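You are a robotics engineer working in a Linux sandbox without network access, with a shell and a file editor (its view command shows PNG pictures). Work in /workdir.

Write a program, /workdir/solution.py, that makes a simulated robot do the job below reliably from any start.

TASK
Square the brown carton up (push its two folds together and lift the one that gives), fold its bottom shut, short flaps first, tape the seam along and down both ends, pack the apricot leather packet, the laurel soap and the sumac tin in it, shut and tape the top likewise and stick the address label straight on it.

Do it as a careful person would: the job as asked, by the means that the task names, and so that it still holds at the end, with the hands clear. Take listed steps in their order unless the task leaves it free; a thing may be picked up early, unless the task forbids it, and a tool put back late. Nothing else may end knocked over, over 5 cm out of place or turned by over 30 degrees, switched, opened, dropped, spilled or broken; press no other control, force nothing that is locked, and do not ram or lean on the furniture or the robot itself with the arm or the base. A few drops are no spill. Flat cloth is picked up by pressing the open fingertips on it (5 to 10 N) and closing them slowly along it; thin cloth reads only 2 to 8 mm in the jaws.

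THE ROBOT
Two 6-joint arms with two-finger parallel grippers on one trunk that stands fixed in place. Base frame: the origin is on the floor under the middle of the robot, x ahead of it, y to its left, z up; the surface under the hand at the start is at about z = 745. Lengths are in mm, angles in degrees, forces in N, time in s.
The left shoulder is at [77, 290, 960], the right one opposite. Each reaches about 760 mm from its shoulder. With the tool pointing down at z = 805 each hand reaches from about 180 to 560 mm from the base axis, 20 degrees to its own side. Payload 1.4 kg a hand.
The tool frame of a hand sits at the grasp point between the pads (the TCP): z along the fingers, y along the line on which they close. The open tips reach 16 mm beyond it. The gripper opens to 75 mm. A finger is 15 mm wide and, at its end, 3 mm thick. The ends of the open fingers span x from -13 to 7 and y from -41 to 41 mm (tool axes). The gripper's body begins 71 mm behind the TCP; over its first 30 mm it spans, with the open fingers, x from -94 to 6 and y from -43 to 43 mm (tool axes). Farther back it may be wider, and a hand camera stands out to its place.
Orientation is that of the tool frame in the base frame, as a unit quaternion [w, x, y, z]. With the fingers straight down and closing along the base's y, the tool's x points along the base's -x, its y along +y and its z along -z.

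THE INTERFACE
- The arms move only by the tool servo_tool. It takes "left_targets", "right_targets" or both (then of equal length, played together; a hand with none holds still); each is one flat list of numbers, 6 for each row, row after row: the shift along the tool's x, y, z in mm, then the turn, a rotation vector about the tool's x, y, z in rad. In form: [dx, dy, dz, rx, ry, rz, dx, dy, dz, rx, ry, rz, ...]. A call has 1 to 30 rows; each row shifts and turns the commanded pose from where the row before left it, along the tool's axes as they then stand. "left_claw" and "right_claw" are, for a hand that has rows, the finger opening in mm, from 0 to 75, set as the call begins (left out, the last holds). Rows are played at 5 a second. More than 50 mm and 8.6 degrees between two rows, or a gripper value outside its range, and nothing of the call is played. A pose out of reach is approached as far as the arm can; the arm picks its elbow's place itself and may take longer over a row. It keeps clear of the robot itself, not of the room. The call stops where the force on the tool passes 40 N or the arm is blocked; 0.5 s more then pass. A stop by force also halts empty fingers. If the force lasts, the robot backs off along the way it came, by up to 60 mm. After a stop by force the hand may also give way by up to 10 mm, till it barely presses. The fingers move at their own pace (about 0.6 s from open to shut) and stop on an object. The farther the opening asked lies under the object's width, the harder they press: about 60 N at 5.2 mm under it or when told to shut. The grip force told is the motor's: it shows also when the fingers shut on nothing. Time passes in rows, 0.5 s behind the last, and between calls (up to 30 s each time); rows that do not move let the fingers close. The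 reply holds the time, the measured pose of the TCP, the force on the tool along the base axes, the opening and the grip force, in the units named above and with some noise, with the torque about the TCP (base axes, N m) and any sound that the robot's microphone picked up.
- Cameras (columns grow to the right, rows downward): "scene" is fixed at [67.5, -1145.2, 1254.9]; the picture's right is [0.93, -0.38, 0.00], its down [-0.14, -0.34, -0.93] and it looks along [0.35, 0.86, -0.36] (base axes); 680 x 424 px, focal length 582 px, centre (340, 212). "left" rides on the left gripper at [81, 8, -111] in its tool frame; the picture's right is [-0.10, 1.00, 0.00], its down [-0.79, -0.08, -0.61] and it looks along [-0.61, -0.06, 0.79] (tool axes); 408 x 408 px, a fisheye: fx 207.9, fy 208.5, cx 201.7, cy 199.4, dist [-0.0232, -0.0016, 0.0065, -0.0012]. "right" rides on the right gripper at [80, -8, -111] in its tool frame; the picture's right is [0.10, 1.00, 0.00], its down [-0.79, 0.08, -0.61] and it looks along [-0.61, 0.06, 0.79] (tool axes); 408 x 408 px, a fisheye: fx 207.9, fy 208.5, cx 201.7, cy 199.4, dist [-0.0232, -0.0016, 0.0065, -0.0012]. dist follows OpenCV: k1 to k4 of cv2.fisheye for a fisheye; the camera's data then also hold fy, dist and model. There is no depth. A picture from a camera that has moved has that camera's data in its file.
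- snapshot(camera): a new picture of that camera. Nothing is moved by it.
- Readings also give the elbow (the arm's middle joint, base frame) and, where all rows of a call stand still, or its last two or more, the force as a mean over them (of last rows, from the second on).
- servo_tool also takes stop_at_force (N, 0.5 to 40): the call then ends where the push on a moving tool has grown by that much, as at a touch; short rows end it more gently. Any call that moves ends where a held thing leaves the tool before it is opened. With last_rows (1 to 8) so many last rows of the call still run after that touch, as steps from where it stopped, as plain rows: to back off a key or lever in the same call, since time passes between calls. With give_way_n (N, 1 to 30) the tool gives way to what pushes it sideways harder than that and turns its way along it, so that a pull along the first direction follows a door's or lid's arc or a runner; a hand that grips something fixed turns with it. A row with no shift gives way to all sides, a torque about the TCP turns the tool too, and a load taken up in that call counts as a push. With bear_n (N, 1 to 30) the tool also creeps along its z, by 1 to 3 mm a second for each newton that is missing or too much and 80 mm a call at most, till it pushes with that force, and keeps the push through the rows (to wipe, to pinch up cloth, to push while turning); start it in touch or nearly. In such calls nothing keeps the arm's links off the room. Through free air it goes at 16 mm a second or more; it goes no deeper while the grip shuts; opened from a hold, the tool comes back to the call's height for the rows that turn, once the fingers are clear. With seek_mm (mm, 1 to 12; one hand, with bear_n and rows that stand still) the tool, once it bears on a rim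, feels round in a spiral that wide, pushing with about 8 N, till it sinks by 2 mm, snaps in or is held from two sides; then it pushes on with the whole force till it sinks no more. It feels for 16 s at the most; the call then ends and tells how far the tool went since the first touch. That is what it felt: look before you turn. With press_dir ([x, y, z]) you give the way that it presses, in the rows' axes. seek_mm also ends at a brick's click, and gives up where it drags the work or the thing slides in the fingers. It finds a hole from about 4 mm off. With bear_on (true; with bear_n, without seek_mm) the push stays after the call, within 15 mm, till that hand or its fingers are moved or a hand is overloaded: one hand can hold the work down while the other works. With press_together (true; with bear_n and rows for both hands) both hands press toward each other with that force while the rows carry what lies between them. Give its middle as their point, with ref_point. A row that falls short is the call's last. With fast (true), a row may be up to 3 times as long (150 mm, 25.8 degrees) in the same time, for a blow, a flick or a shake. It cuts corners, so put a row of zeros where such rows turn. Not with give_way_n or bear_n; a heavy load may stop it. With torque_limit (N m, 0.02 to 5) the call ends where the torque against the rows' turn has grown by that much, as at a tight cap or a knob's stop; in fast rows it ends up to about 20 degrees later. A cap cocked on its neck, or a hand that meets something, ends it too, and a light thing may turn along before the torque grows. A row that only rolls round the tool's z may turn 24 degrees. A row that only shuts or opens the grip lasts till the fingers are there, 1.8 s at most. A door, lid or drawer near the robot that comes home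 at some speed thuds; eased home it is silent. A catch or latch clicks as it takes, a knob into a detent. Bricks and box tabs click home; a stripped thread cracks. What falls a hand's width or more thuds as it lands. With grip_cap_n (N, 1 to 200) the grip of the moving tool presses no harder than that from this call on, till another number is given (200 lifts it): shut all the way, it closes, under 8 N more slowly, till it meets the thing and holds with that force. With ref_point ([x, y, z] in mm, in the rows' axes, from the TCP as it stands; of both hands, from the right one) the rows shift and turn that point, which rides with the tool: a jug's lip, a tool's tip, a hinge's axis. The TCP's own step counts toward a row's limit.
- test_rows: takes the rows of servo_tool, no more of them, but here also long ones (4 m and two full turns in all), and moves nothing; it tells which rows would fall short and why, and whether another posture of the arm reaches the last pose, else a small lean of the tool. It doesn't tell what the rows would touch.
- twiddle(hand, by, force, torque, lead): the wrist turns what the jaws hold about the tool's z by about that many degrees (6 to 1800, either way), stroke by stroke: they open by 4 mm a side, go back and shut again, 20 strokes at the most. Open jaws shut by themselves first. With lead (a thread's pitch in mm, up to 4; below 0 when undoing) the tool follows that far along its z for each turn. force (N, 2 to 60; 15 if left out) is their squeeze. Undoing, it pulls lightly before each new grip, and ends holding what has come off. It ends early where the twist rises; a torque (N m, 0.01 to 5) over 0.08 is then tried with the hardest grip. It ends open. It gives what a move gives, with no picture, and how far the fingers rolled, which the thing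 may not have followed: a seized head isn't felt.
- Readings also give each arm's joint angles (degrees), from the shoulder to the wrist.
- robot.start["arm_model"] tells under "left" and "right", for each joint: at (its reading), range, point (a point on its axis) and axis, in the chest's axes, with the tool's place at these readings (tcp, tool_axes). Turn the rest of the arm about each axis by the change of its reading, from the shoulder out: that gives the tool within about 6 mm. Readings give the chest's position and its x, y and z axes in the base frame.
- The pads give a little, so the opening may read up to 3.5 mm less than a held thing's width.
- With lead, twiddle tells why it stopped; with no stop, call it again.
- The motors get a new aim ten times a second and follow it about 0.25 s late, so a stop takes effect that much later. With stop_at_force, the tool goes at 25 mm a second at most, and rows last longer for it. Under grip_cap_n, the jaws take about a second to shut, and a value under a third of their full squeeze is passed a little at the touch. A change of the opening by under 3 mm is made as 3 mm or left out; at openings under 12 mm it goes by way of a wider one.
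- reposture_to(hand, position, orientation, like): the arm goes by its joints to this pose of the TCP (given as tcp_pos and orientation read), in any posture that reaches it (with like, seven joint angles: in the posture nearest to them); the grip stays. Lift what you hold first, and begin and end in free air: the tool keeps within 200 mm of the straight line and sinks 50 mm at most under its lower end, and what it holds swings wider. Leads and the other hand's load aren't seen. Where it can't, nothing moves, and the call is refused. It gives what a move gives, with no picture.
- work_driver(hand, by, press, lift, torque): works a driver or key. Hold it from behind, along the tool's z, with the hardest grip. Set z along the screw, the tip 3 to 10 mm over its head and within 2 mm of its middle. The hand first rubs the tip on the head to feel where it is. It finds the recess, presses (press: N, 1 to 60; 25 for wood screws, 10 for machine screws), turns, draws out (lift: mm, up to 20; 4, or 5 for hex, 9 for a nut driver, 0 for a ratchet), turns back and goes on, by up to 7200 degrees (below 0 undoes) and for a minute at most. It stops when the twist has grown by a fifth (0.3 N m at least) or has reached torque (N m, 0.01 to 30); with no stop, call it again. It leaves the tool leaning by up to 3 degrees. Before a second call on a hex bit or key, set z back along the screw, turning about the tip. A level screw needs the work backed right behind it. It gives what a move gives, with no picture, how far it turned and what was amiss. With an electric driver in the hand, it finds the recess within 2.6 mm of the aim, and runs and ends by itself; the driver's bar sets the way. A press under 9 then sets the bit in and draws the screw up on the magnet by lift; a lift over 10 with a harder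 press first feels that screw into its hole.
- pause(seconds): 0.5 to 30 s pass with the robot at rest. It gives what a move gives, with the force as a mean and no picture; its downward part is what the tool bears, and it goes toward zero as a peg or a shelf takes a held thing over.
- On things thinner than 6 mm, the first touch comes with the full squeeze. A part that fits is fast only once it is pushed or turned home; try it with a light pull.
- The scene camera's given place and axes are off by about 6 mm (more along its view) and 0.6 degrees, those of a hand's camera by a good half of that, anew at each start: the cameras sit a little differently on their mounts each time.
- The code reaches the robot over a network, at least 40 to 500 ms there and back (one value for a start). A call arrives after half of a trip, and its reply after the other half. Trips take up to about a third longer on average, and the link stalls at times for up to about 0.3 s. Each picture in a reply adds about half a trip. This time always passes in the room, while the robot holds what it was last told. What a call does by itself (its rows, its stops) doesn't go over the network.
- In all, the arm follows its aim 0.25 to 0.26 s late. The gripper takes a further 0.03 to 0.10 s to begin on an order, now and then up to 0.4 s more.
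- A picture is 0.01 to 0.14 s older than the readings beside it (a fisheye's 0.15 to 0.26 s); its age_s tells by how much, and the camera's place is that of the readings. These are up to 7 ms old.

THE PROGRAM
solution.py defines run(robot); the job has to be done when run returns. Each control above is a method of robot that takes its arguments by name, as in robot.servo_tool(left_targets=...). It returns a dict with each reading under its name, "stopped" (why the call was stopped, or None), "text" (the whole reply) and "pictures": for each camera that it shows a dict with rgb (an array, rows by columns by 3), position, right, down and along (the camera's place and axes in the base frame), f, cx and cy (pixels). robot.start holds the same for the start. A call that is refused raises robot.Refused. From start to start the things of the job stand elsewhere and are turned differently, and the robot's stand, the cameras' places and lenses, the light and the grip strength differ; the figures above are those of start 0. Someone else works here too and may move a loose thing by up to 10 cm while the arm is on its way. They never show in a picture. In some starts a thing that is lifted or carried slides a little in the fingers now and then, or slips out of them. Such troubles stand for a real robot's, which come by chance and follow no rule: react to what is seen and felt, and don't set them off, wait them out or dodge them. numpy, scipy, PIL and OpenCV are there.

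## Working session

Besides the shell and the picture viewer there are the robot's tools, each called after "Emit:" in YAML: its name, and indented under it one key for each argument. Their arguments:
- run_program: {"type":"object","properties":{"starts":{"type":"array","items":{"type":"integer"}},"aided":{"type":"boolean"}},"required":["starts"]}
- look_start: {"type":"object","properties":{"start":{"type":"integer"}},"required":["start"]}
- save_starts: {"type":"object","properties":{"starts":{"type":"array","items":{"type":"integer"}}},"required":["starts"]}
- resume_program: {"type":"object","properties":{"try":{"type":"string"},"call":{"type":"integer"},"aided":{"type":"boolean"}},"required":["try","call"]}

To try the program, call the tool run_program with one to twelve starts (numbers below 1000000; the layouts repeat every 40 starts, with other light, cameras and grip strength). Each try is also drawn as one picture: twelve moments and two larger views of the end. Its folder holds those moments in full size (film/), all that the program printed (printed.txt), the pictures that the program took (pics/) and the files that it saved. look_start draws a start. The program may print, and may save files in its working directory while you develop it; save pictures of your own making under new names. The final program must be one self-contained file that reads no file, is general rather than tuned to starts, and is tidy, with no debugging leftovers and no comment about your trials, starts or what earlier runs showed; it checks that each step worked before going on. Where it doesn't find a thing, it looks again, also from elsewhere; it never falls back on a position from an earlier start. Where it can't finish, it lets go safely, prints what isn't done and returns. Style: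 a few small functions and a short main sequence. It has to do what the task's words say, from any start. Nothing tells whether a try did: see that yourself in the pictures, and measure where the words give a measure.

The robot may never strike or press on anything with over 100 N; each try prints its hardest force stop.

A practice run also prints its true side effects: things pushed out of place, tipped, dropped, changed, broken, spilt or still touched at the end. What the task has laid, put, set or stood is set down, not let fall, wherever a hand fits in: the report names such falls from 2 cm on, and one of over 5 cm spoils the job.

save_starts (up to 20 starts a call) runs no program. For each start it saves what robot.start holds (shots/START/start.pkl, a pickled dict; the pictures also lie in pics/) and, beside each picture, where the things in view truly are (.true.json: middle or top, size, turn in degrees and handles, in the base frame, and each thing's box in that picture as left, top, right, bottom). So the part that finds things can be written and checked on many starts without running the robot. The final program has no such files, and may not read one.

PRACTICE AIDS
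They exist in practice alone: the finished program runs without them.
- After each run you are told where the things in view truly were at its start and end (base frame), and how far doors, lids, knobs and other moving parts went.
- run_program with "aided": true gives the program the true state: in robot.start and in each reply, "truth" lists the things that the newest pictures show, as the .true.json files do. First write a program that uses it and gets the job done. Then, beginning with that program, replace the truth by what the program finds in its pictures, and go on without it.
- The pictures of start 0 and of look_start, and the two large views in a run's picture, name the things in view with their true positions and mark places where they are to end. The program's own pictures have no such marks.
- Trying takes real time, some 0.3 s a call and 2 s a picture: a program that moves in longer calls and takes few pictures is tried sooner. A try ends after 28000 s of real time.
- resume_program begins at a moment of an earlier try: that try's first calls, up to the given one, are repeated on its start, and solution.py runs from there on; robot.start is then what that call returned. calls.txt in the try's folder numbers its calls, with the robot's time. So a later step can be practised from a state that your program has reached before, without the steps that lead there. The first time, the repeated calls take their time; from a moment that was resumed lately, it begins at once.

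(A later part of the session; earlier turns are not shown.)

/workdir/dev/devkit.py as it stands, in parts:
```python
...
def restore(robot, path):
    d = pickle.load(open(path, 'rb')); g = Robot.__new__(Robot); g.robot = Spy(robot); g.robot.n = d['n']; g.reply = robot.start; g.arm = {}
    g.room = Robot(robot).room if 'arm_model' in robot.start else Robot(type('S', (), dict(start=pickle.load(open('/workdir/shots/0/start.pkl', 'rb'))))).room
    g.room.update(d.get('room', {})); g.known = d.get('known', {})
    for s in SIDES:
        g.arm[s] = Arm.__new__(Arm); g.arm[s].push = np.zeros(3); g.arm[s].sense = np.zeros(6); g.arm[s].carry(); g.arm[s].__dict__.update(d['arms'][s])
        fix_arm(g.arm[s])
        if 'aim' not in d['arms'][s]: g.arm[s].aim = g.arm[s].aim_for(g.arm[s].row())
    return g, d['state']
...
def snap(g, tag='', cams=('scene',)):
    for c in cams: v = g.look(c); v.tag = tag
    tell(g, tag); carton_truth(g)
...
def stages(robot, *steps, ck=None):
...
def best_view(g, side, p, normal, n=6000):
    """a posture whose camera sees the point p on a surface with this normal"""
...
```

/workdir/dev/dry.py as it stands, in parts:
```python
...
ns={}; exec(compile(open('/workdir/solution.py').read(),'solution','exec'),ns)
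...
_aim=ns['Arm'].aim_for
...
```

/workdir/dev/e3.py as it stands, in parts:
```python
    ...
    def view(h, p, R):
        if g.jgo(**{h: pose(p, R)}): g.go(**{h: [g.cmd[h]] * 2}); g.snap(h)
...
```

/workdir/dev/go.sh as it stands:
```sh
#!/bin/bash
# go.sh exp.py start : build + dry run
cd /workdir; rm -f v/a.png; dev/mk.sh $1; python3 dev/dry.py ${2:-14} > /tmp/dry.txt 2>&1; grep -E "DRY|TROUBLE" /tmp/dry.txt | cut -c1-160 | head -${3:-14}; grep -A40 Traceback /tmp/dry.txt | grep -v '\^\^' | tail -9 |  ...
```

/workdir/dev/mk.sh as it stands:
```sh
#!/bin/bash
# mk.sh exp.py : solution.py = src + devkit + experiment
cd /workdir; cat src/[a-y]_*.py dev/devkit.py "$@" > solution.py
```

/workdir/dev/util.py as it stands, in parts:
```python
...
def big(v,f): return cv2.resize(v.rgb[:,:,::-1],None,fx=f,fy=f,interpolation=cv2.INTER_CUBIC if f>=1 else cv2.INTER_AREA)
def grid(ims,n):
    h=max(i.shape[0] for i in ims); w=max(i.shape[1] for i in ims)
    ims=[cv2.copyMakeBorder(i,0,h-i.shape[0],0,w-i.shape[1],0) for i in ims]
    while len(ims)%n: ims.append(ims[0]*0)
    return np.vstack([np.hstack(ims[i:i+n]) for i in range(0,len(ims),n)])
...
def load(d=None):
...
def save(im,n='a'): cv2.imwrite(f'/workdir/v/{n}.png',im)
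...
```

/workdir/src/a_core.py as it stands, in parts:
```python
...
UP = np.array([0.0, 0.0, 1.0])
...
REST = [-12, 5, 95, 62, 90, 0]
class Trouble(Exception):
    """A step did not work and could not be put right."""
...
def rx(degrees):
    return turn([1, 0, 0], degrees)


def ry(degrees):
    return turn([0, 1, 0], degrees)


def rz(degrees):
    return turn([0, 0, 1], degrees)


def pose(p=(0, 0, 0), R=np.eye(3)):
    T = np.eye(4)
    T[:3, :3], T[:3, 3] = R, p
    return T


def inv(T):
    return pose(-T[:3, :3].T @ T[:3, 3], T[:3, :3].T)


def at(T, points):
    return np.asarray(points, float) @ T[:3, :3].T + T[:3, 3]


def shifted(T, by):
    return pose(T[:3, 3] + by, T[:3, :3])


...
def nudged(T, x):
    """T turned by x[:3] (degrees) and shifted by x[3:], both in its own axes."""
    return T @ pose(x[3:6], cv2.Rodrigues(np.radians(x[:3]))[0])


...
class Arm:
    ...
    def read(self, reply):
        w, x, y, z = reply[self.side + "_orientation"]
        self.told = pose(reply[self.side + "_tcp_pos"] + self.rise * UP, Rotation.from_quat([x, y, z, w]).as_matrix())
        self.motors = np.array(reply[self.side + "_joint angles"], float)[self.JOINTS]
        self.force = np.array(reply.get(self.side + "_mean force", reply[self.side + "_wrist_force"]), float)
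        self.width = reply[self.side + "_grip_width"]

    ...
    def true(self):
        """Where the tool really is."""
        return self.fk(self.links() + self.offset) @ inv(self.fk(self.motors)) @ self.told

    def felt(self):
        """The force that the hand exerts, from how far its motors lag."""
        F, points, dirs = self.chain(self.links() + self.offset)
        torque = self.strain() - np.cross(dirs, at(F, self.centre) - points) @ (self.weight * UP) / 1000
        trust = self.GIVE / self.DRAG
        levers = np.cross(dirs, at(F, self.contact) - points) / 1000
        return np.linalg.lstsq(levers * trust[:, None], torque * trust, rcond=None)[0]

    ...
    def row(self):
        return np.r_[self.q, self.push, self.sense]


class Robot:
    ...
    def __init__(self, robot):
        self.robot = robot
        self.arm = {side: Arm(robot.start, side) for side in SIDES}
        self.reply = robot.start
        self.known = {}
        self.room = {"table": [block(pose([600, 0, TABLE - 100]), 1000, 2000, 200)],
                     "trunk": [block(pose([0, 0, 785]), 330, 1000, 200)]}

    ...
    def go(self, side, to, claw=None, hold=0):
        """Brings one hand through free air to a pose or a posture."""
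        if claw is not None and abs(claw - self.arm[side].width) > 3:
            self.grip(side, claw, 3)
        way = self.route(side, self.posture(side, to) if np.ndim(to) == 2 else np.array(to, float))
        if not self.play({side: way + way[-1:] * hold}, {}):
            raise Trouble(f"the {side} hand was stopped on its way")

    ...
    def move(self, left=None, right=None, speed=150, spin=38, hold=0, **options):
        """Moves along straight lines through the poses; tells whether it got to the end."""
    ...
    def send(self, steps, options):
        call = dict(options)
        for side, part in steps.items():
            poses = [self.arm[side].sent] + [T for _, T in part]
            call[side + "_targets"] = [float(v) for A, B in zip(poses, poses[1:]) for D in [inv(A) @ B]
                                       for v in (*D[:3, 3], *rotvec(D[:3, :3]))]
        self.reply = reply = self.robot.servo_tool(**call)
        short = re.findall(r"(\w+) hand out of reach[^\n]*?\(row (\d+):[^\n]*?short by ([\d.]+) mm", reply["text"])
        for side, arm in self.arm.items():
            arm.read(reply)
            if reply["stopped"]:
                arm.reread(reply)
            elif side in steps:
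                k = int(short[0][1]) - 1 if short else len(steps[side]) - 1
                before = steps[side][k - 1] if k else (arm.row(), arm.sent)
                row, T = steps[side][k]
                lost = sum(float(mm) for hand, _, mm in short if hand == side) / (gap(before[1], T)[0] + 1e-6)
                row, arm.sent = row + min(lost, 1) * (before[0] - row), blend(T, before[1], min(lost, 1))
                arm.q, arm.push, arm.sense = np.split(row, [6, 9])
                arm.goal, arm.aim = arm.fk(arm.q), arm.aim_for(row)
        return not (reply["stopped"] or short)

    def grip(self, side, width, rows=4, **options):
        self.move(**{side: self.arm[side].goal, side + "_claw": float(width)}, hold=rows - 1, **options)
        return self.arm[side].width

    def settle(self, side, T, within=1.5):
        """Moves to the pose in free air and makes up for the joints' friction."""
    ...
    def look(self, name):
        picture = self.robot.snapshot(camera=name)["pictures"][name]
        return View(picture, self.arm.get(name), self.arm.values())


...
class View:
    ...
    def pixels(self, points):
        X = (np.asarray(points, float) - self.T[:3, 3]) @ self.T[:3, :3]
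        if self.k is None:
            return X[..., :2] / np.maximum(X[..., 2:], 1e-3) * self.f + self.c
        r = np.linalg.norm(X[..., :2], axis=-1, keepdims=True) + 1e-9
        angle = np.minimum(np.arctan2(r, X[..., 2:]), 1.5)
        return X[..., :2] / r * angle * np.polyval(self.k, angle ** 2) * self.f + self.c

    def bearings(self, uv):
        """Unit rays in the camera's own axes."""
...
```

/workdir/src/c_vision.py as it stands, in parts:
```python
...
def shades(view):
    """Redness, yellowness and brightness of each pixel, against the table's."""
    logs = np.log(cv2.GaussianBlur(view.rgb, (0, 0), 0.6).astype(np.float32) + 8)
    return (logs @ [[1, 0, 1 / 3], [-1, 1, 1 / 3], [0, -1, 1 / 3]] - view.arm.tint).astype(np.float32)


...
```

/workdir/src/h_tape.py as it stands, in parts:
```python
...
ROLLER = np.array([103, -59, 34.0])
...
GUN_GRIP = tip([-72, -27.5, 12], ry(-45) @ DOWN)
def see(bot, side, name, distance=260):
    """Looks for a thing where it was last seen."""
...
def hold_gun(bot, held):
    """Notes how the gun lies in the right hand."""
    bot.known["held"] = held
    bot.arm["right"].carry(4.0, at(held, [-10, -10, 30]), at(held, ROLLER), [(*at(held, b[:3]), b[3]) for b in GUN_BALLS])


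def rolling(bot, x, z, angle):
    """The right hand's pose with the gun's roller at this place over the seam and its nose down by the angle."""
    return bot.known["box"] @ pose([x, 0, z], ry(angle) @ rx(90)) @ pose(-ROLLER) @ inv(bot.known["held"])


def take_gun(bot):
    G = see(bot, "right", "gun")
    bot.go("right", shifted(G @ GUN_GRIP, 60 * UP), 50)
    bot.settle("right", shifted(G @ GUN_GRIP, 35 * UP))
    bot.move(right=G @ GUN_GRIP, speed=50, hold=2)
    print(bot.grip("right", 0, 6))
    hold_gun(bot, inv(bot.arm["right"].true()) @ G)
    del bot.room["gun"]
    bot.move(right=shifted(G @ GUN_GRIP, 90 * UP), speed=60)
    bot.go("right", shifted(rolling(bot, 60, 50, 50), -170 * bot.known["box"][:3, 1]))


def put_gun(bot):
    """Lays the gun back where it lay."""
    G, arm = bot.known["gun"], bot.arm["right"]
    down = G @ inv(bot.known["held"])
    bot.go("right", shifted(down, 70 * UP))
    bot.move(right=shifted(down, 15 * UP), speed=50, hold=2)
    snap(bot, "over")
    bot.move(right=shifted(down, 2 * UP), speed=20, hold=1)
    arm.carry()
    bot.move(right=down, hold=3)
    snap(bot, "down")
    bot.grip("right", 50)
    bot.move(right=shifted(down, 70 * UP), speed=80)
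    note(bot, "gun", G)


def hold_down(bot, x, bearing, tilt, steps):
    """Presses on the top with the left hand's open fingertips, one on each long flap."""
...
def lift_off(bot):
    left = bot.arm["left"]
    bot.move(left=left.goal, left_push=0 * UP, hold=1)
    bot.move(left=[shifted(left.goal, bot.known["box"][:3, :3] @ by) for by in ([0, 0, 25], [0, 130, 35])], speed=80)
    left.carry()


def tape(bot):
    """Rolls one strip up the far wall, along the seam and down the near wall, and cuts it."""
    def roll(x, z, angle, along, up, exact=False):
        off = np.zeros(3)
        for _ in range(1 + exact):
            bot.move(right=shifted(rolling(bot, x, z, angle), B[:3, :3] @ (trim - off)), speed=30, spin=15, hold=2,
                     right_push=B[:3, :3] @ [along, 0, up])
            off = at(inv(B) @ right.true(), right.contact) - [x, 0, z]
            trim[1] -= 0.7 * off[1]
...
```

View /workdir/v/a.png

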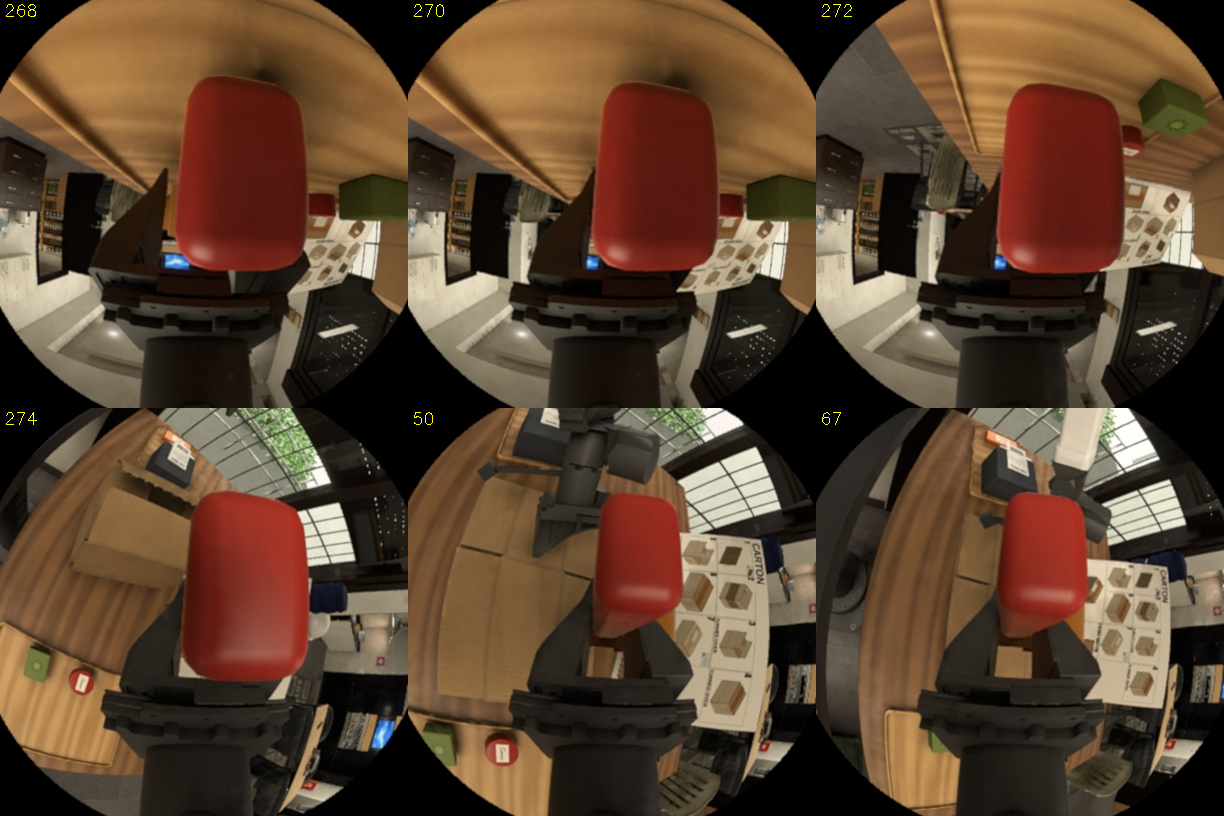

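```bash
cd /workdir/dev; cat > t13.py <<'E'
from util import *
def handle_patch(view):
    red = np.uint8(shades(view)[..., 0] > 0.4)
    rim = max(cv2.findContours(cv2.morphologyEx(red, cv2.MORPH_OPEN, np.ones((5, 5))), cv2.RETR_EXTERNAL, cv2.CHAIN_APPROX_NONE)[0], key=len)
    return rim
def camera(view): return inv(view.hand) @ view.T
def rim_points(view, held):
    E = inv(held) @ camera(view)
    rays = view.bearings(handle_patch(view)[::6, 0]) @ E[:3, :3].T
    return E[:3, 3] + rays * (-182 - E[0, 3]) / rays[:, :1]
def refit(view, held, rim):
    outl = handle_patch(view)
    def slid(x): return pose([x[0], 0, x[1]], ry(x[2])) @ pose([0,0,-8]) @ pose(R=rx(x[3])@rz(x[4]))@ pose([0,0,8]) @ held
    def misfit(x):
        return np.r_[[cv2.pointPolygonTest(outl, tuple(uv), True) for uv in view.pixels(at(view.hand @ slid(x), rim))], x / [2, 2, 4, 1, 1]]
    x = np.zeros(5)
    for sc in (20, 2): x = least_squares(lambda x: misfit(x-100), x+100, loss="cauchy", f_scale=sc, diff_step=1e-3).x-100
    return x, np.median(np.abs(misfit(x))), at(slid(x),ROLLER)-at(held,ROLLER)
if __name__=='__main__':
    V,_,_=load('059'); A=[v for v in V if v.name=='right' and v.n>=268]
    held=inv(GUN_GRIP); print(at(inv(held),camera(A[1])[:3,3]))
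    rim=rim_points(A[1],held); print(rim.min(0),rim.max(0))
    for v in A: print(v.n,*refit(v,held,rim))
    ims=[]
    for v in A: im=big(v,1).copy(); cv2.drawContours(im,[handle_patch(v)],-1,(0,255,0)); ims.append(im[40:320,120:360])
    save(grid(ims,4))
E
python3 t13.py
```

```text
[-217.1  -35.9   46.4]
[-182.   -36.8   16.6] [-182.   -12.6   54.4]
268 [ 1.6 -0.1  0.6 -0.4 -0.7] 0.36800906759179786 [2.4 2.7 1.5]
270 [0. 0. 0. 0. 0.] 0.0 [0. 0. 0.]
272 [-0.3  0.6  0.3 -0.  -0.3] 0.30507140883851136 [0.2 0.7 1.4]
274 [ 2.5  1.7  1.9  0.7 -0.5] 0.745986369105658 [ 6.5 -0.4  6. ]
```

View /workdir/v/a.png

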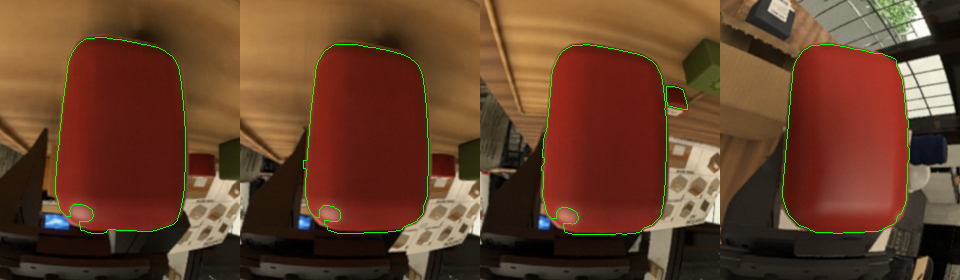

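```bash
cd /workdir; python3 - <<'E'
import re
s=open('src/a_core.py').read()
s=s.replace('''        self.known = {}
        self.room =''','''        self.known = {}
        self.heard = ""
        self.room =''')
s=s.replace('''        short = re.findall(''','''        self.heard += " ".join(re.findall(r"heard:.*", reply["text"]))
        short = re.findall(''')
open('src/a_core.py','w').write(s)
s=open('dev/devkit.py').read()
s=s.replace("g.reply = robot.start; g.arm = {}","g.reply = robot.start; g.arm = {}; g.heard = ''")
open('dev/devkit.py','w').write(s)
s=open('src/h_tape.py').read()
a=s.index('def take_gun'); b=s.index('def put_gun')
s=s[:a]+'''def handle_rim(view):
    """The outline of the gun's red handle, whose end fills the middle of the right camera's picture."""
    red = cv2.morphologyEx(np.uint8(shades(view)[..., 0] > 0.4), cv2.MORPH_OPEN, np.ones((5, 5)))
    rims = [rim for rim in cv2.findContours(red, cv2.RETR_EXTERNAL, cv2.CHAIN_APPROX_NONE)[0] if len(rim) > 250]
    if not rims or view.opening < 15:
        raise Trouble("the tape gun is not in the hand")
    return max(rims, key=cv2.contourArea)


def check_gun(bot):
    """Measures how far the gun has slid in the fingers since it was gripped."""
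    def slid(x):
        return nudged(pose(), (x - 1) * [1, 4, 1, 2, 0.3, 2])

    def misfit(x):
        seen = view.pixels(at(view.hand @ slid(x), points))
        return np.r_[[cv2.pointPolygonTest(rim, uv, True) for uv in seen.tolist()], x - 1]

    view, (held, points), x = bot.look("right"), bot.known["gripped"], np.ones(6)
    rim = handle_rim(view)
    for scale in (20, 2):
        x = least_squares(misfit, x, loss="cauchy", f_scale=scale, diff_step=0.02).x
    print("slid", (x - 1) * [1, 4, 1, 2, 0.3, 2], at(inv(held) @ slid(x) @ held, ROLLER) - ROLLER)
    hold_gun(bot, slid(x) @ held)


def take_gun(bot):
    G = see(bot, "right", "gun")
    bot.go("right", shifted(G @ GUN_GRIP, 60 * UP), 50)
    bot.settle("right", shifted(G @ GUN_GRIP, 35 * UP))
    bot.move(right=G @ GUN_GRIP, speed=50, hold=2)
    bot.grip("right", 0, 7)
    view = bot.look("right")
    eye, held = inv(G) @ view.T, inv(view.hand) @ G
    rays = view.bearings(handle_rim(view)[::6, 0]) @ eye[:3, :3].T
    bot.known["gripped"] = held, at(held, eye[:3, 3] + rays * (-182 - eye[0, 3]) / rays[:, :1])
    hold_gun(bot, held)
    del bot.room["gun"]
    bot.move(right=shifted(G @ GUN_GRIP, 90 * UP), speed=60)
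    bot.go("right", shifted(rolling(bot, 60, 50, 50), -170 * bot.known["box"][:3, 1]), hold=2)
    check_gun(bot)


'''+s[b:]
s=s.replace('''    down = G @ inv(bot.known["held"])
    bot.go("right", shifted(down, 70 * UP))
''','''    bot.go("right", shifted(G @ inv(bot.known["held"]), 70 * UP), hold=2)
    check_gun(bot)
    down = G @ inv(bot.known["held"])
''')
a=s.index('def tape(')
s=s[:a]+'''def roll(bot, x, z, angle, along=0, up=0, tries=1):
    """Leads the roller to a place over the seam with this push, and tells where it got to."""
    B, left, right, off = bot.known["box"], bot.arm["left"], bot.arm["right"], np.zeros(3)
    brace = dict(left=left.goal, left_push=B[:3, :3] @ [-0.8 * along, 0, -20]) if left.push.any() else {}
    for _ in range(tries):
        aim = shifted(rolling(bot, x, z, angle), B[:3, :3] @ [-off[0], bot.known["aside"], -off[2]])
        if not bot.move(right=aim, right_push=B[:3, :3] @ [along, 0, up], speed=30, spin=15, hold=2, **brace):
            raise Trouble("the tape gun is stuck")
        got = at(inv(B) @ right.true(), right.contact)
        bot.known["aside"] = np.clip(bot.known["aside"] - 0.7 * got[1], -25, 25)
        off = (got - [x, 0, z]) * [along == 0, 0, up == 0] * 0.8
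        print(bot.robot.n, np.array([x, z, angle]), got, right.felt() @ B[:3, :3])
    return got


def lay_tape(bot, where, way):
    """Presses the roller along the way, and listens for the tape coming off its roll."""
    bot.heard = ""
    for x, z, angle, along, up in way:
        got = roll(bot, x, z, angle, along, up)
        if np.abs(got - [x, 0, z]).max() > 28:
            raise Trouble(f"the roller has lost {where}")
    if "rip" not in bot.heard:
        print(f"no tape is laid on {where}")


def tape_far_end(bot):
    hold_down(bot, -10, -52, 68, ((100, 0), (86, 5), (74, 9), (63, 13), (60, 20)))
    bot.go("right", rolling(bot, 160, 10, 62), hold=2)
    check_gun(bot)
    roll(bot, 138, 6, 72, tries=2)
    end = roll(bot, 126, 6, 75, -2, tries=2)[0]
    lay_tape(bot, "the far end", [(end - 3, z, angle, -7.5, 0) for z, angle in ((6, 75), (28, 71), (48, 66))])
    snap(bot, "far", ("right", "scene"))
    roll(bot, end, 52, 60, -1)
    roll(bot, end + 2, 76, 55)
    return end - 11.5


def tape_seam(bot, edge):
    for x in np.arange(edge - 12, edge - 40, -9):
        roll(bot, x, 80, 52, tries=2)
        top = roll(bot, x, 71, 52, up=-2, tries=2)[2]
        if top > 62:
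            break
    lay_tape(bot, "the top", [(x, top, 52, 0, -9), (x - 20, top, 50, -0.5, -10)])
    lift_off(bot)
    check_gun(bot)
    lay_tape(bot, "the top", [(x, top, 42, -0.5, -8.5) for x in (30, -40, -101)])


def tape_near_end(bot):
    hold_down(bot, 10, -70, 62, ((63, 0), (60, 20)))
    roll(bot, -108, 71, 41, up=-2)
    for x in (-130, -140, -150):
        roll(bot, x, 68, 40)
        if roll(bot, x, 48, 39)[2] < 60:
            break
    end = roll(bot, -127, 48, 39, 1.5, tries=2)[0]
    lay_tape(bot, "the near end", [(end + 2, z, angle, 7.5, 0) for z, angle in ((48, 39), (26, 39), (5, 40))])
    snap(bot, "near", ("right", "scene"))
    bot.heard = ""
    for out, z, angle in ((2, 3, 44), (4, -8, 48), (8, -10, 55), (13, -12, 62), (18, -14, 68)):
        if "snap" not in bot.heard:
            roll(bot, end - out, z, angle)
    bot.move(right=shifted(bot.arm["right"].goal, -25 * bot.known["box"][:3, 0]), speed=30)
    snap(bot, "cut")
    lift_off(bot)


def tape(bot):
    """Rolls one strip up the far wall, along the seam and down the near wall, and cuts it."""
    bot.known["aside"] = 0
    tape_seam(bot, tape_far_end(bot))
    tape_near_end(bot)
'''
open('src/h_tape.py','w').write(s)
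E
cat dev/dry.py | head -70
cat > dev/e34.py <<'E'
def inspect(g):
    B = g.known['box']; g.go('right', REST)
    for p, n in (((-113, 0, 30), (-1, 0, 0)), ((0, 0, 59), (0, 0, 1)), ((113, 0, 30), (1, 0, 0))):
        g.go('left', best_view(g, 'left', at(B, p), B[:3, :3] @ n), hold=3); g.look('left')
    snap(g, 'end')
def run(robot): stages(robot, take_gun, tape, put_gun, inspect, ck='066_start14/ck_fold_long')
E
```

```text
"""Dry run: kinematic stand-in for the robot, to catch unreachable poses."""
import sys,pickle,json,numpy as np,os
from scipy.spatial.transform import Rotation as Rot
ns={}; exec(compile(open('/workdir/solution.py').read(),'solution','exec'),ns)
ns['calibrate']=lambda a,v:9999
ST=int(sys.argv[1])%40
_aim=ns['Arm'].aim_for
ns['Arm'].aim_for=lambda s,row:_aim(s,np.r_[row[:6],0,0,0,row[9:]])
def _truth():
    T={}
    for c in ('scene','left','right'):
        for t in json.load(open(f'/workdir/shots/{ST}/pics/000_{c}.true.json'))['things']: T[t['name']]=t
    P=lambda t,o=(0,0,0):ns['pose']([*t.get('centre',t.get('top'))[:2],745],ns['rz'](t['yaw']))@ns['pose'](o)
    return dict(carton=P(T['brown carton inside'],[0,50,0]),gun=P(T['red tape gun'],[23,7,0]) if 'red tape gun' in T else P(T['laurel soap'])@ns['pose']([0,0,0],ns['rz'](86))@ns['pose']([87,-120,0]),label=P(T['address label']),soap=P(T['laurel soap']),tin=P(T['sumac tin']),packet=P(T['apricot leather packet']))
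TR=_truth(); BOT=[]
_init=ns['Robot'].__init__
def init(s,r): _init(s,r); BOT.append(s)
ns['Robot'].__init__=init
ns['find']=lambda views,name,**k:(BOT[-1].known.get(name,TR[name]),1.2,.6)
ns['_fit']=lambda views,model,spread:(np.zeros(len(spread)),.6)
ns['learn_tint']=lambda *a:None
ns['spot']=lambda *a,**k:(1,ns['pose']([max(TR['carton'][0,3]+190,660),TR['carton'][1,3]-75,745]))
_sr=ns['survey_room']
def sr(bot,views):
    _sr(bot,views[:1]); bot.room['wall']=[ns['block'](ns['pose']([400,max(470,TR['label'][1,3]+120,TR['packet'][1,3]+60)+145,1000]),1600,200,1200)]
ns['survey_room']=sr
class Fake:
    def __init__(s,st):
        s.start=pickle.load(open(f'/workdir/shots/{st%40}/start.pkl','rb')); s.r=dict(s.start); s.w=dict(left=75,right=75); s.n=0
        s.K={h:ns['Arm'](s.start,h) for h in ('left','right')}
        s.T={h:s.K[h].told for h in s.K}; s.q={h:s.K[h].zero.copy() for h in s.K}
    def balls(s,h):
        F,p,d=s.K[h].chain(s.q[h]); w=s.w[h]/2
        L=[('cam',(81,8 if h=='left' else -8,-111),23),('stalk',(35,0,-118),10),('cyl',(-44,0,-130),30),('cyl',(-44,0,-100),32),('j5',(-44,0,-166),33)]
        L+=[('body',(x,y,-72),24) for x in (-18,-45,-73) for y in (-21,21)]+[('fing',(-1,k*w,10),6) for k in (-1,1)]+[('fing',(-15,k*(w+4),-22),16) for k in (-1,1)]+[('fing',(-30,k*(w+8),-48),20) for k in (-1,1)]
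        B=[(n,ns['at'](F,c),r) for n,c,r in L]+[('j5m',p[4]+d[4]*10,36),('j4',p[3],38)]
        B+=[('fore',c,34) for c in np.linspace(p[2],p[3],6)]+[('upper',c,42) for c in np.linspace(p[1],p[2],6)]
        return B
    def servo_tool(s,**a):
        r=dict(s.r,pictures={},text=''); s.n+=1; said=set()
        def say(key,*t):
            if key not in said: said.add(key); print('DRY: call',s.n,key,*t)
        for h in s.K: s.w[h]=a.get(h+'_claw',s.w[h]); r[h+"_grip_width"]=s.K[h].width=max(s.w[h],3)
        rows={h:np.reshape(a[h+'_targets'],(-1,6)) for h in s.K if h+'_targets' in a}
        for i in range(len(next(iter(rows.values())))):
            for h in rows:
                row=rows[h][i]
                assert np.linalg.norm(row[:3])<50 and np.linalg.norm(row[3:])<np.radians(8.6),row
                s.T[h]=s.T[h]@ns['pose'](row[:3],Rot.from_rotvec(row[3:]).as_matrix())
                s.q[h],e=s.K[h].ik(s.T[h],s.q[h])
                if e>6: say('short '+h,s.T[h][:3,3],s.q[h],round(e))
            B={h:s.balls(h) for h in s.K}
            for h in rows:
                for n,c,rad in B[h]:
                    if n not in ('upper','fore') and np.hypot(max(c[0]-165,0),max(c[2]-885,0))<rad: say('body '+h+' '+n,c.round(),s.T[h][:3,3].round())
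                    if n!='fing' and c[2]-rad<735: say('table '+h+' '+n,c.round())
            for h in rows:
                cen,rr=s.K[h].balls(s.q[h])
                for name in BOT[-1].room:
                    if name in ('table','trunk','carton') or name in getattr(BOT[-1],'skip',()): continue
                    d=(BOT[-1].spaces(cen,[n for n in BOT[-1].room if n!=name])-rr).min()
                    if d<0: say('room '+h+' '+name,round(d),s.T[h][:3,3].round())
            g=min((np.linalg.norm(c-c2)-r1-r2,n,n2) for n,c,r1 in B['left'] for n2,c2,r2 in B['right'])
            if g[0]<12: say('arms '+g[1]+'-'+g[2],round(g[0]),s.T['left'][:3,3].round(),s.T['right'][:3,3].round())
        for h in s.K:
            x,y,z,w=Rot.from_matrix(s.T[h][:3,:3]).as_quat()
            r[h+'_tcp_pos']=s.T[h][:3,3].copy(); r[h+'_orientation']=[w,x,y,z]; r[h+'_joint angles']=np.insert(s.q[h],2,0)
        s.r=r; return r
    def snapshot(s,camera): return dict(pictures={camera:s.start['pictures'][camera]},text='',stopped=None,truth=[])
    def pause(s,seconds): return s.r
```

```bash
cd /workdir; sed -n 70,200p dev/dry.py; python3 - <<'E'
s=open('/workdir/dev/dry.py').read()
s=s.replace("class Fake:","ns['handle_rim']=lambda v:np.array([[[150,100]],[[250,100]],[[250,250]],[[150,250]]],np.int32).repeat(6,0)\nns['check_gun']=lambda bot:None\nclass Fake:")
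s=s.replace("r=dict(s.r,pictures={},text='')","r=dict(s.r,pictures={},text='heard: rip')")
open('/workdir/dev/dry.py','w').write(s)
E
dev/go.sh dev/e34.py 14 30
```

```text
    def pause(s,seconds): return s.r
ns['KNOWN'].update({k:dict(centre=[478,-118,756],now=0) for k in ('brown carton back wall','brown carton left wall')})
for c in ('scene','left','right'):
    for t in json.load(open(f'/workdir/shots/{int(sys.argv[1])%40}/pics/000_{c}.true.json'))['things']: ns['KNOWN'][t['name']]=t
f=Fake(int(sys.argv[1]))
_r=ns['restore']
def restore(robot,path):
    g,st=_r(robot,path); BOT.append(g)
    for h,a in g.arm.items(): a.sent=a.order(a.row());f.T[h]=a.sent;f.q[h]=a.motors;f.w[h]=a.width;f.n=g.robot.n
    return g,st
ns['restore']=restore
os.chdir('/tmp'); ns['run'](f)
DRY: call 222 room right gun -2 [ 361. -519.  786.]
DRY: call 223 room right gun -18 [ 361. -519.  778.]
TROUBLE the roller has lost the far end
built
```

```bash
cd /workdir; python3 - <<'E'
s=open('/workdir/dev/dry.py').read()
s=s.replace("ns['Arm'].aim_for=lambda s,row:_aim(s,np.r_[row[:6],0,0,0,row[9:]])","""def _dry_aim(s,row):
    w,s.weight=s.weight,0; a=_aim(s,np.r_[row[:6],0,0,0,row[9:]]); s.weight=w; return a
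ns['Arm'].aim_for=_dry_aim""")
open('/workdir/dev/dry.py','w').write(s)
E
dev/go.sh dev/e34.py 14 30; grep -v DRY /tmp/dry.txt | tail -50 | cut -c1-120
```

```text
DRY: call 222 room right gun -2 [ 361. -519.  786.]
DRY: call 223 room right gun -18 [ 361. -519.  778.]
built
265 [-130   48   39] [-129.    -0.2   54.9] [ 4.9  2.9 -7.5]
  call 266 heard: rip
266 [-127   48   39] [-126.8   -1.4   50.4] [ 4.2  2.5 -6.8]
  call 267 heard: rip
267 [-127   48   39] [-126.2   -0.5   51.7] [ 4.8  3.  -7.3]
  call 268 heard: rip
268 [-124.2   48.    39. ] [-122.7   -0.1   54.8] [ 6.   3.8 -8.5]
  call 269 heard: rip
269 [-124.2   26.    39. ] [-123.2   -0.    31.6] [ 4.9  3.  -7.4]
  call 270 heard: rip
270 [-124.2    5.    40. ] [-123.2   -0.    10.6] [ 4.9  3.  -7.6]
272 near l [391. -75. 938.] e[-2. -1.  1.] a1 P[ 1.2 -1.3 -0.7] w75 r [ 264. -107.  888.] e[ 1. -0.  6.] a0 P[ 4.   4.2 
  call 273 heard: rip
273 [-128.2    3.    44. ] [-129.2    0.1    7.7] [ 5.9  4.  -9.3]
  call 274 heard: rip
274 [-130.2   -8.    48. ] [-128.6   -0.1   -1.5] [ 5.   3.7 -9.4]
  call 275 heard: rip
275 [-134.2  -10.    55. ] [-135.2    0.    -5.3] [ 4.1  3.5 -9.5]
  call 276 heard: rip
276 [-139.2  -12.    62. ] [-140.1   -0.    -7.3] [ 2.9  3.  -9.2]
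  call 277 heard: rip
277 [-144.2  -14.    68. ] [-145.2   -0.    -9.3] [ 2.   2.7 -8.8]
  call 278 heard: rip
279 cut l [391. -75. 938.] e[-2. -1.  1.] a1 P[ 1.2 -1.3 -0.7] w75 r [ 218. -119.  868.] e[-1. -1.  5.] a0 P[ 1.2  3.1 -
  call 280 heard: rip
  call 281 heard: rip
checkpoint tape at call 281
281  l [353.  63. 989.] e[-2.  1.  6.] a0 P[ 3.6 -4.2 -3.1] w75 r [ 218. -119.  868.] e[-1. -1.  5.] a0 P[ 1.2  3.1 -8.9
  call 282 heard: rip
  call 283 heard: rip
  call 284 heard: rip
285 over l [353.  63. 989.] e[-2.  1.  6.] a0 P[ 3.6 -4.2 -3.1] w75 r [ 530. -558.  795.] e[-3. -0.  1.] a0 P[ 2.  -0.6 
  call 286 heard: rip
  call 287 heard: rip
288 down l [353.  63. 989.] e[-2.  1.  6.] a0 P[ 3.6 -4.2 -3.1] w75 r [ 342. -514.  773.] e[-3.  0.  2.] a0 P[ 2.1 -0.5 
  call 289 heard: rip
  call 290 heard: rip
checkpoint put_gun at call 290
290  l [353.  63. 989.] e[-2.  1.  6.] a0 P[ 3.6 -4.2 -3.1] w75 r [ 345. -518.  849.] e[ 0. -3.  9.] a1 P[ 3.7 -0.9 -4. 
  call 291 heard: rip
view score 1.07 [ 73.  26.  87.  36. 151.  68.]
  call 292 heard: rip
view score 1.07 [39. 50. 35. 60. 67. 17.]
  call 294 heard: rip
  call 295 heard: rip
view score 0.99 [ 27.  59.  43.  42.  13. -54.]
  call 297 heard: rip
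299 end l [496. -90. 980.] e[1. 1. 1.] a0 P[ 0.5 -0.9 -0.1] w75 r [ 380. -368. 1012.] e[-0.  0.  9.] a1 P[ 1.9 -0.4 -6.5
checkpoint inspect at call 299
299  l [496. -90. 980.] e[1. 1. 1.] a0 P[ 0.5 -0.9 -0.1] w75 r [ 380. -368. 1012.] e[-0.  0.  9.] a1 P[ 1.9 -0.4 -6.5] w
```

```bash
cd /workdir; sed -i "s/text='heard: rip')/text='')/" dev/dry.py; python3 - <<'E'
s=open('/workdir/dev/dry.py').read()
s=s.replace("ns['check_gun']=lambda bot:None\n","ns['check_gun']=lambda bot:None\nns['Robot'].heard=property(lambda s:'rip snap',lambda s,v:None)\n")
open('/workdir/dev/dry.py','w').write(s)
E
dev/go.sh dev/e34.py 14 30
```

```text
DRY: call 222 room right gun -2 [ 361. -519.  786.]
DRY: call 223 room right gun -18 [ 361. -519.  778.]
built
```

Emit:
resume_program:
  try: "066_start14"
  call: 215
  aided: true

```text
start 14: the program ran to its end; ended at 653 s after 51 calls; force stops 0; side effects: parcel left is still touched; parcel left top is still touched; parcel back bottom is still touched; parcel gun is still touched; picture: runs/067_start14/film.png
truly, at the start (base frame, mm): apricot leather packet middle [402.0, 390.0, 760.0], turned -170.0 degrees; brown carton inside top [446.0, -24.0, 823.0], turned -90.0 degrees; laurel soap middle [360.0, -362.0, 766.0], turned -90.0 degrees; sumac tin middle [460.0, -366.0, 763.0], turned -94.0 degrees; address label middle [427.0, 255.0, 825.0], turned -170.0 degrees; brown carton back bottom flap middle [402.0, -174.0, 756.0], turned to 0.0 degrees (shut 90.0, open 0.0); brown carton right bottom flap middle [406.0, -209.0, 749.0], turned to -0.0 degrees (shut 90.0, open 0.0); brown carton left bottom flap middle [406.0, 11.0, 753.0], turned to 0.0 degrees (shut 90.0, open 0.0); label feeder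 middle [433.0, 222.0, 787.0], turned -170.0 degrees; brown carton front bottom flap middle [402.0, -24.0, 747.0], turned to 0.0 degrees (shut 90.0, open 0.0); brown carton back wall middle [496.0, -173.0, 756.0], turned to 178.0 degrees (shut 90.0, open 0.0); brown carton right wall middle [496.0, -209.0, 749.0], turned to 2.0 degrees (shut 90.0, open 0.0); brown carton left wall middle [495.0, 12.0, 753.0], turned to 2.0 degrees (shut 90.0, open 0.0); label tray middle [420.0, 297.0, 751.0], turned -170.0 degrees; brown carton back top flap middle [590.0, -173.0, 756.0], turned to 0.0 degrees (shut 90.0, open 0.0); brown carton right top flap middle [586.0, -208.0, 749.0], turned to -0.0 degrees (shut 90.0, open 0.0)
truly, at the end (base frame, mm): brown carton middle [270.0, -166.0, 922.0], turned 3.0 degrees; apricot leather packet middle [402.0, 391.0, 760.0], turned -169.0 degrees; brown carton inside top [265.0, -77.0, 944.0], turned 3.0 degrees; laurel soap middle [360.0, -362.0, 766.0], turned -90.0 degrees; sumac tin middle [460.0, -366.0, 763.0], turned -94.0 degrees; address label middle [427.0, 255.0, 825.0], turned -169.0 degrees; red tape gun middle [370.0, -88.0, 1034.0], turned -3.0 degrees; brown carton back bottom flap middle [266.0, 12.0, 962.0], turned to -3.2 degrees (shut 90.0, open 0.0); brown carton right bottom flap middle [341.0, -72.0, 947.0], turned to 93.3 degrees (shut 90.0, open 0.0); brown carton front bottom flap middle [265.0, -111.0, 967.0], turned to 82.9 degrees (shut 90.0, open 0.0); brown carton back wall middle [271.0, -20.0, 873.0], turned to 92.6 degrees (shut 90.0, open 0.0); brown carton right wall middle [382.0, -87.0, 902.0], turned to 87.4 degrees (shut 90.0, open 0.0); brown carton left bottom flap middle [194.0, -82.0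, 944.0], turned to 90.0 degrees (shut 90.0, open 0.0); brown carton left wall middle [159.0, -98.0, 893.0], turned to 87.4 degrees (shut 90.0, open 0.0); brown carton back top flap middle [276.0, -48.0, 784.0], turned to -1.1 degrees (shut 90.0, open 0.0); brown carton right top flap middle [387.0, -115.0, 817.0], turned to 0.0 degrees (shut 90.0, open 0.0)
truly, parts that move: brown carton back bottom flap turns from 90 (shut) to 0 (open) degrees: 0 at the start, -32.3 to 90.4 on the way, -3.2 at the end; brown carton right bottom flap turns from 90 (shut) to 0 (open) degrees: -0 at the start, -0 to 156.5 on the way, 93.3 at the end; brown carton left bottom flap turns from 90 (shut) to 0 (open) degrees: 0 at the start, 0 to 148.2 on the way, 90 at the end; brown carton front bottom flap turns from 90 (shut) to 0 (open) degrees: 0 at the start, 0 to 90.4 on the way, 82.9 at the end; brown carton back wall turns from 90 (shut) to 0 (open) degrees: 178 at the start, 87.6 to 178 on the way, 92.6 at the end; brown carton right wall turns from 90 (shut) to 0 (open) degrees: 2 at the start, 2 to 92.4 on the way, 87.4 at the end; brown carton left wall turns from 90 (shut) to 0 (open) degrees: 2 at the start, 2 to 92.4 on the way, 87.4 at the end; brown carton back top flap turns from 90 (shut) to 0 (open) degrees: 0 at the start, -1.1 to 1.9 on the way, -1.1 at the end
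      fit [217, 219] [-3.6 -1.9  0.8  3.4] 0.61
gun [ 432.4 -494.8  748.4] -4.230293926615108 1.3240492 0.6069013043634105
slid [ 0.6  4.  -1.1  5.2  0.3  3.7] [ -0.3   1.8 -18.6]
checkpoint take_gun at call 230
230  l [ 319.    7. 1109.] e[-2.  3.  2.] a0 P[ 0.6 -0.7 -1.2] w28 r [ 479. -209.  925.] e[-1. -0. -4.] a1 P[ 1.1  0.9 -1.5] w22
      soap[ 360 -362  766]y-90t0 B92 Bb53 Bt-0 C[ 407 -146  876]y15t90 Fb53 Ft2 L88 Lb90 R88 Rb93 acket[402 391 760]y-169t0 c tin[ 460 -366  763]y-94t0 e gun[ 445 -227 1063]y17t91 label[427 255 825]y-169t0
slid [ 1.   5.9 -1.7  7.7  0.3  4.3] [ -1.7   2.1 -26.6]
241 [138   6  72] [135.8   3.2   4.8] [ 0.2 -0.1 -0.6]
242 [138   6  72] [137.7   0.1   6. ] [ 0.4  0.1 -0.9]
243 [126   6  75] [124.4   1.    5.5] [-1.4  0.4 -1.4]
244 [126   6  75] [124.    0.7   4.9] [-1.6  0.  -0.8]
245 [121.   6.  75.] [100.2   1.    3.5] [-5.8  0.3 -0.9]
246 [121.  28.  71.] [99.7 -2.2 16.1] [-6.   0.1  0.4]
247 [121.  48.  66.] [100.4  -0.9  35.1] [-5.6  0.5 -0.4]
no tape is laid on the far end
249 far l [395. -57. 934.] e[21. 22. -3.] a7 P[ -2.1   3.2 -17. ] w75 r [481. -53. 912.] e[-20.  -3. -13.] a4 P[-5.5 -0.9 -0.4] w22
     Bb88 C[ 387 -151  876]y14t90 Fb90 Ft1 Lb91 e gun[ 491  -54 1059]y3t87
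250 [124.  52.  60.] [109.8   1.   45.8] [ 0.5  0.4 -0.8]
251 [126.  76.  55.] [123.    0.8  74.9] [ 1.   0.4 -1.4]
252 [100.5  80.   52. ] [98.  -1.5 78.3] [ 1.8  1.  -2.2]
253 [100.5  80.   52. ] [98.9 -1.3 79.8] [ 1.6  0.8 -1.8]
254 [100.5  71.   52. ] [98.2 -4.9 63. ] [ 0.3  0.4 -2.2]
255 [100.5  71.   52. ] [100.7  -3.8  59.5] [-0.2  0.2 -1.4]
256 [91.5 80.  52. ] [89.1  3.8 77.8] [ 1.6  1.  -1.8]
257 [91.5 80.  52. ] [90.2  4.2 79.7] [ 1.1  0.5 -1.4]
258 [91.5 71.  52. ] [91.1 -4.1 68.5] [ 1.7  1.4 -4.4]
259 [91.5 71.  52. ] [92.2 -3.7 68.3] [ 1.4  1.3 -3.8]
260 [91.5 68.3 52. ] [100.6 -26.5  47.3] [-3.6  0.5 -4.6]
261 [71.5 68.3 50. ] [ 96.7 -26.7  42.8] [-6.6  1.2 -4.1]
no tape is laid on the top
slid [-0.7  3.7 -0.7  4.4  0.1  2.4] [ -0.4   3.2 -16.7]
265 [30.  68.3 42. ] [ 31.1 -31.2  27.6] [-1.3  3.7 -6.6]
TROUBLE the roller has lost the top
266 trouble l [ 334.   45. 1005.] e[ 3. -9. 23.] a4 P[ 4.5 -2.6 -4.5] w75 r [ 421. -100.  905.] e[ 15. -54. -41.] a11 P[-2.2  3.3 -6.6] w22
     B93 Bb-3 Bt-1 C[ 270 -166  922]y3t108 Fb83 L87 Lb90 R87 Rt0 e gun[ 370  -88 1034]y-3t83
```

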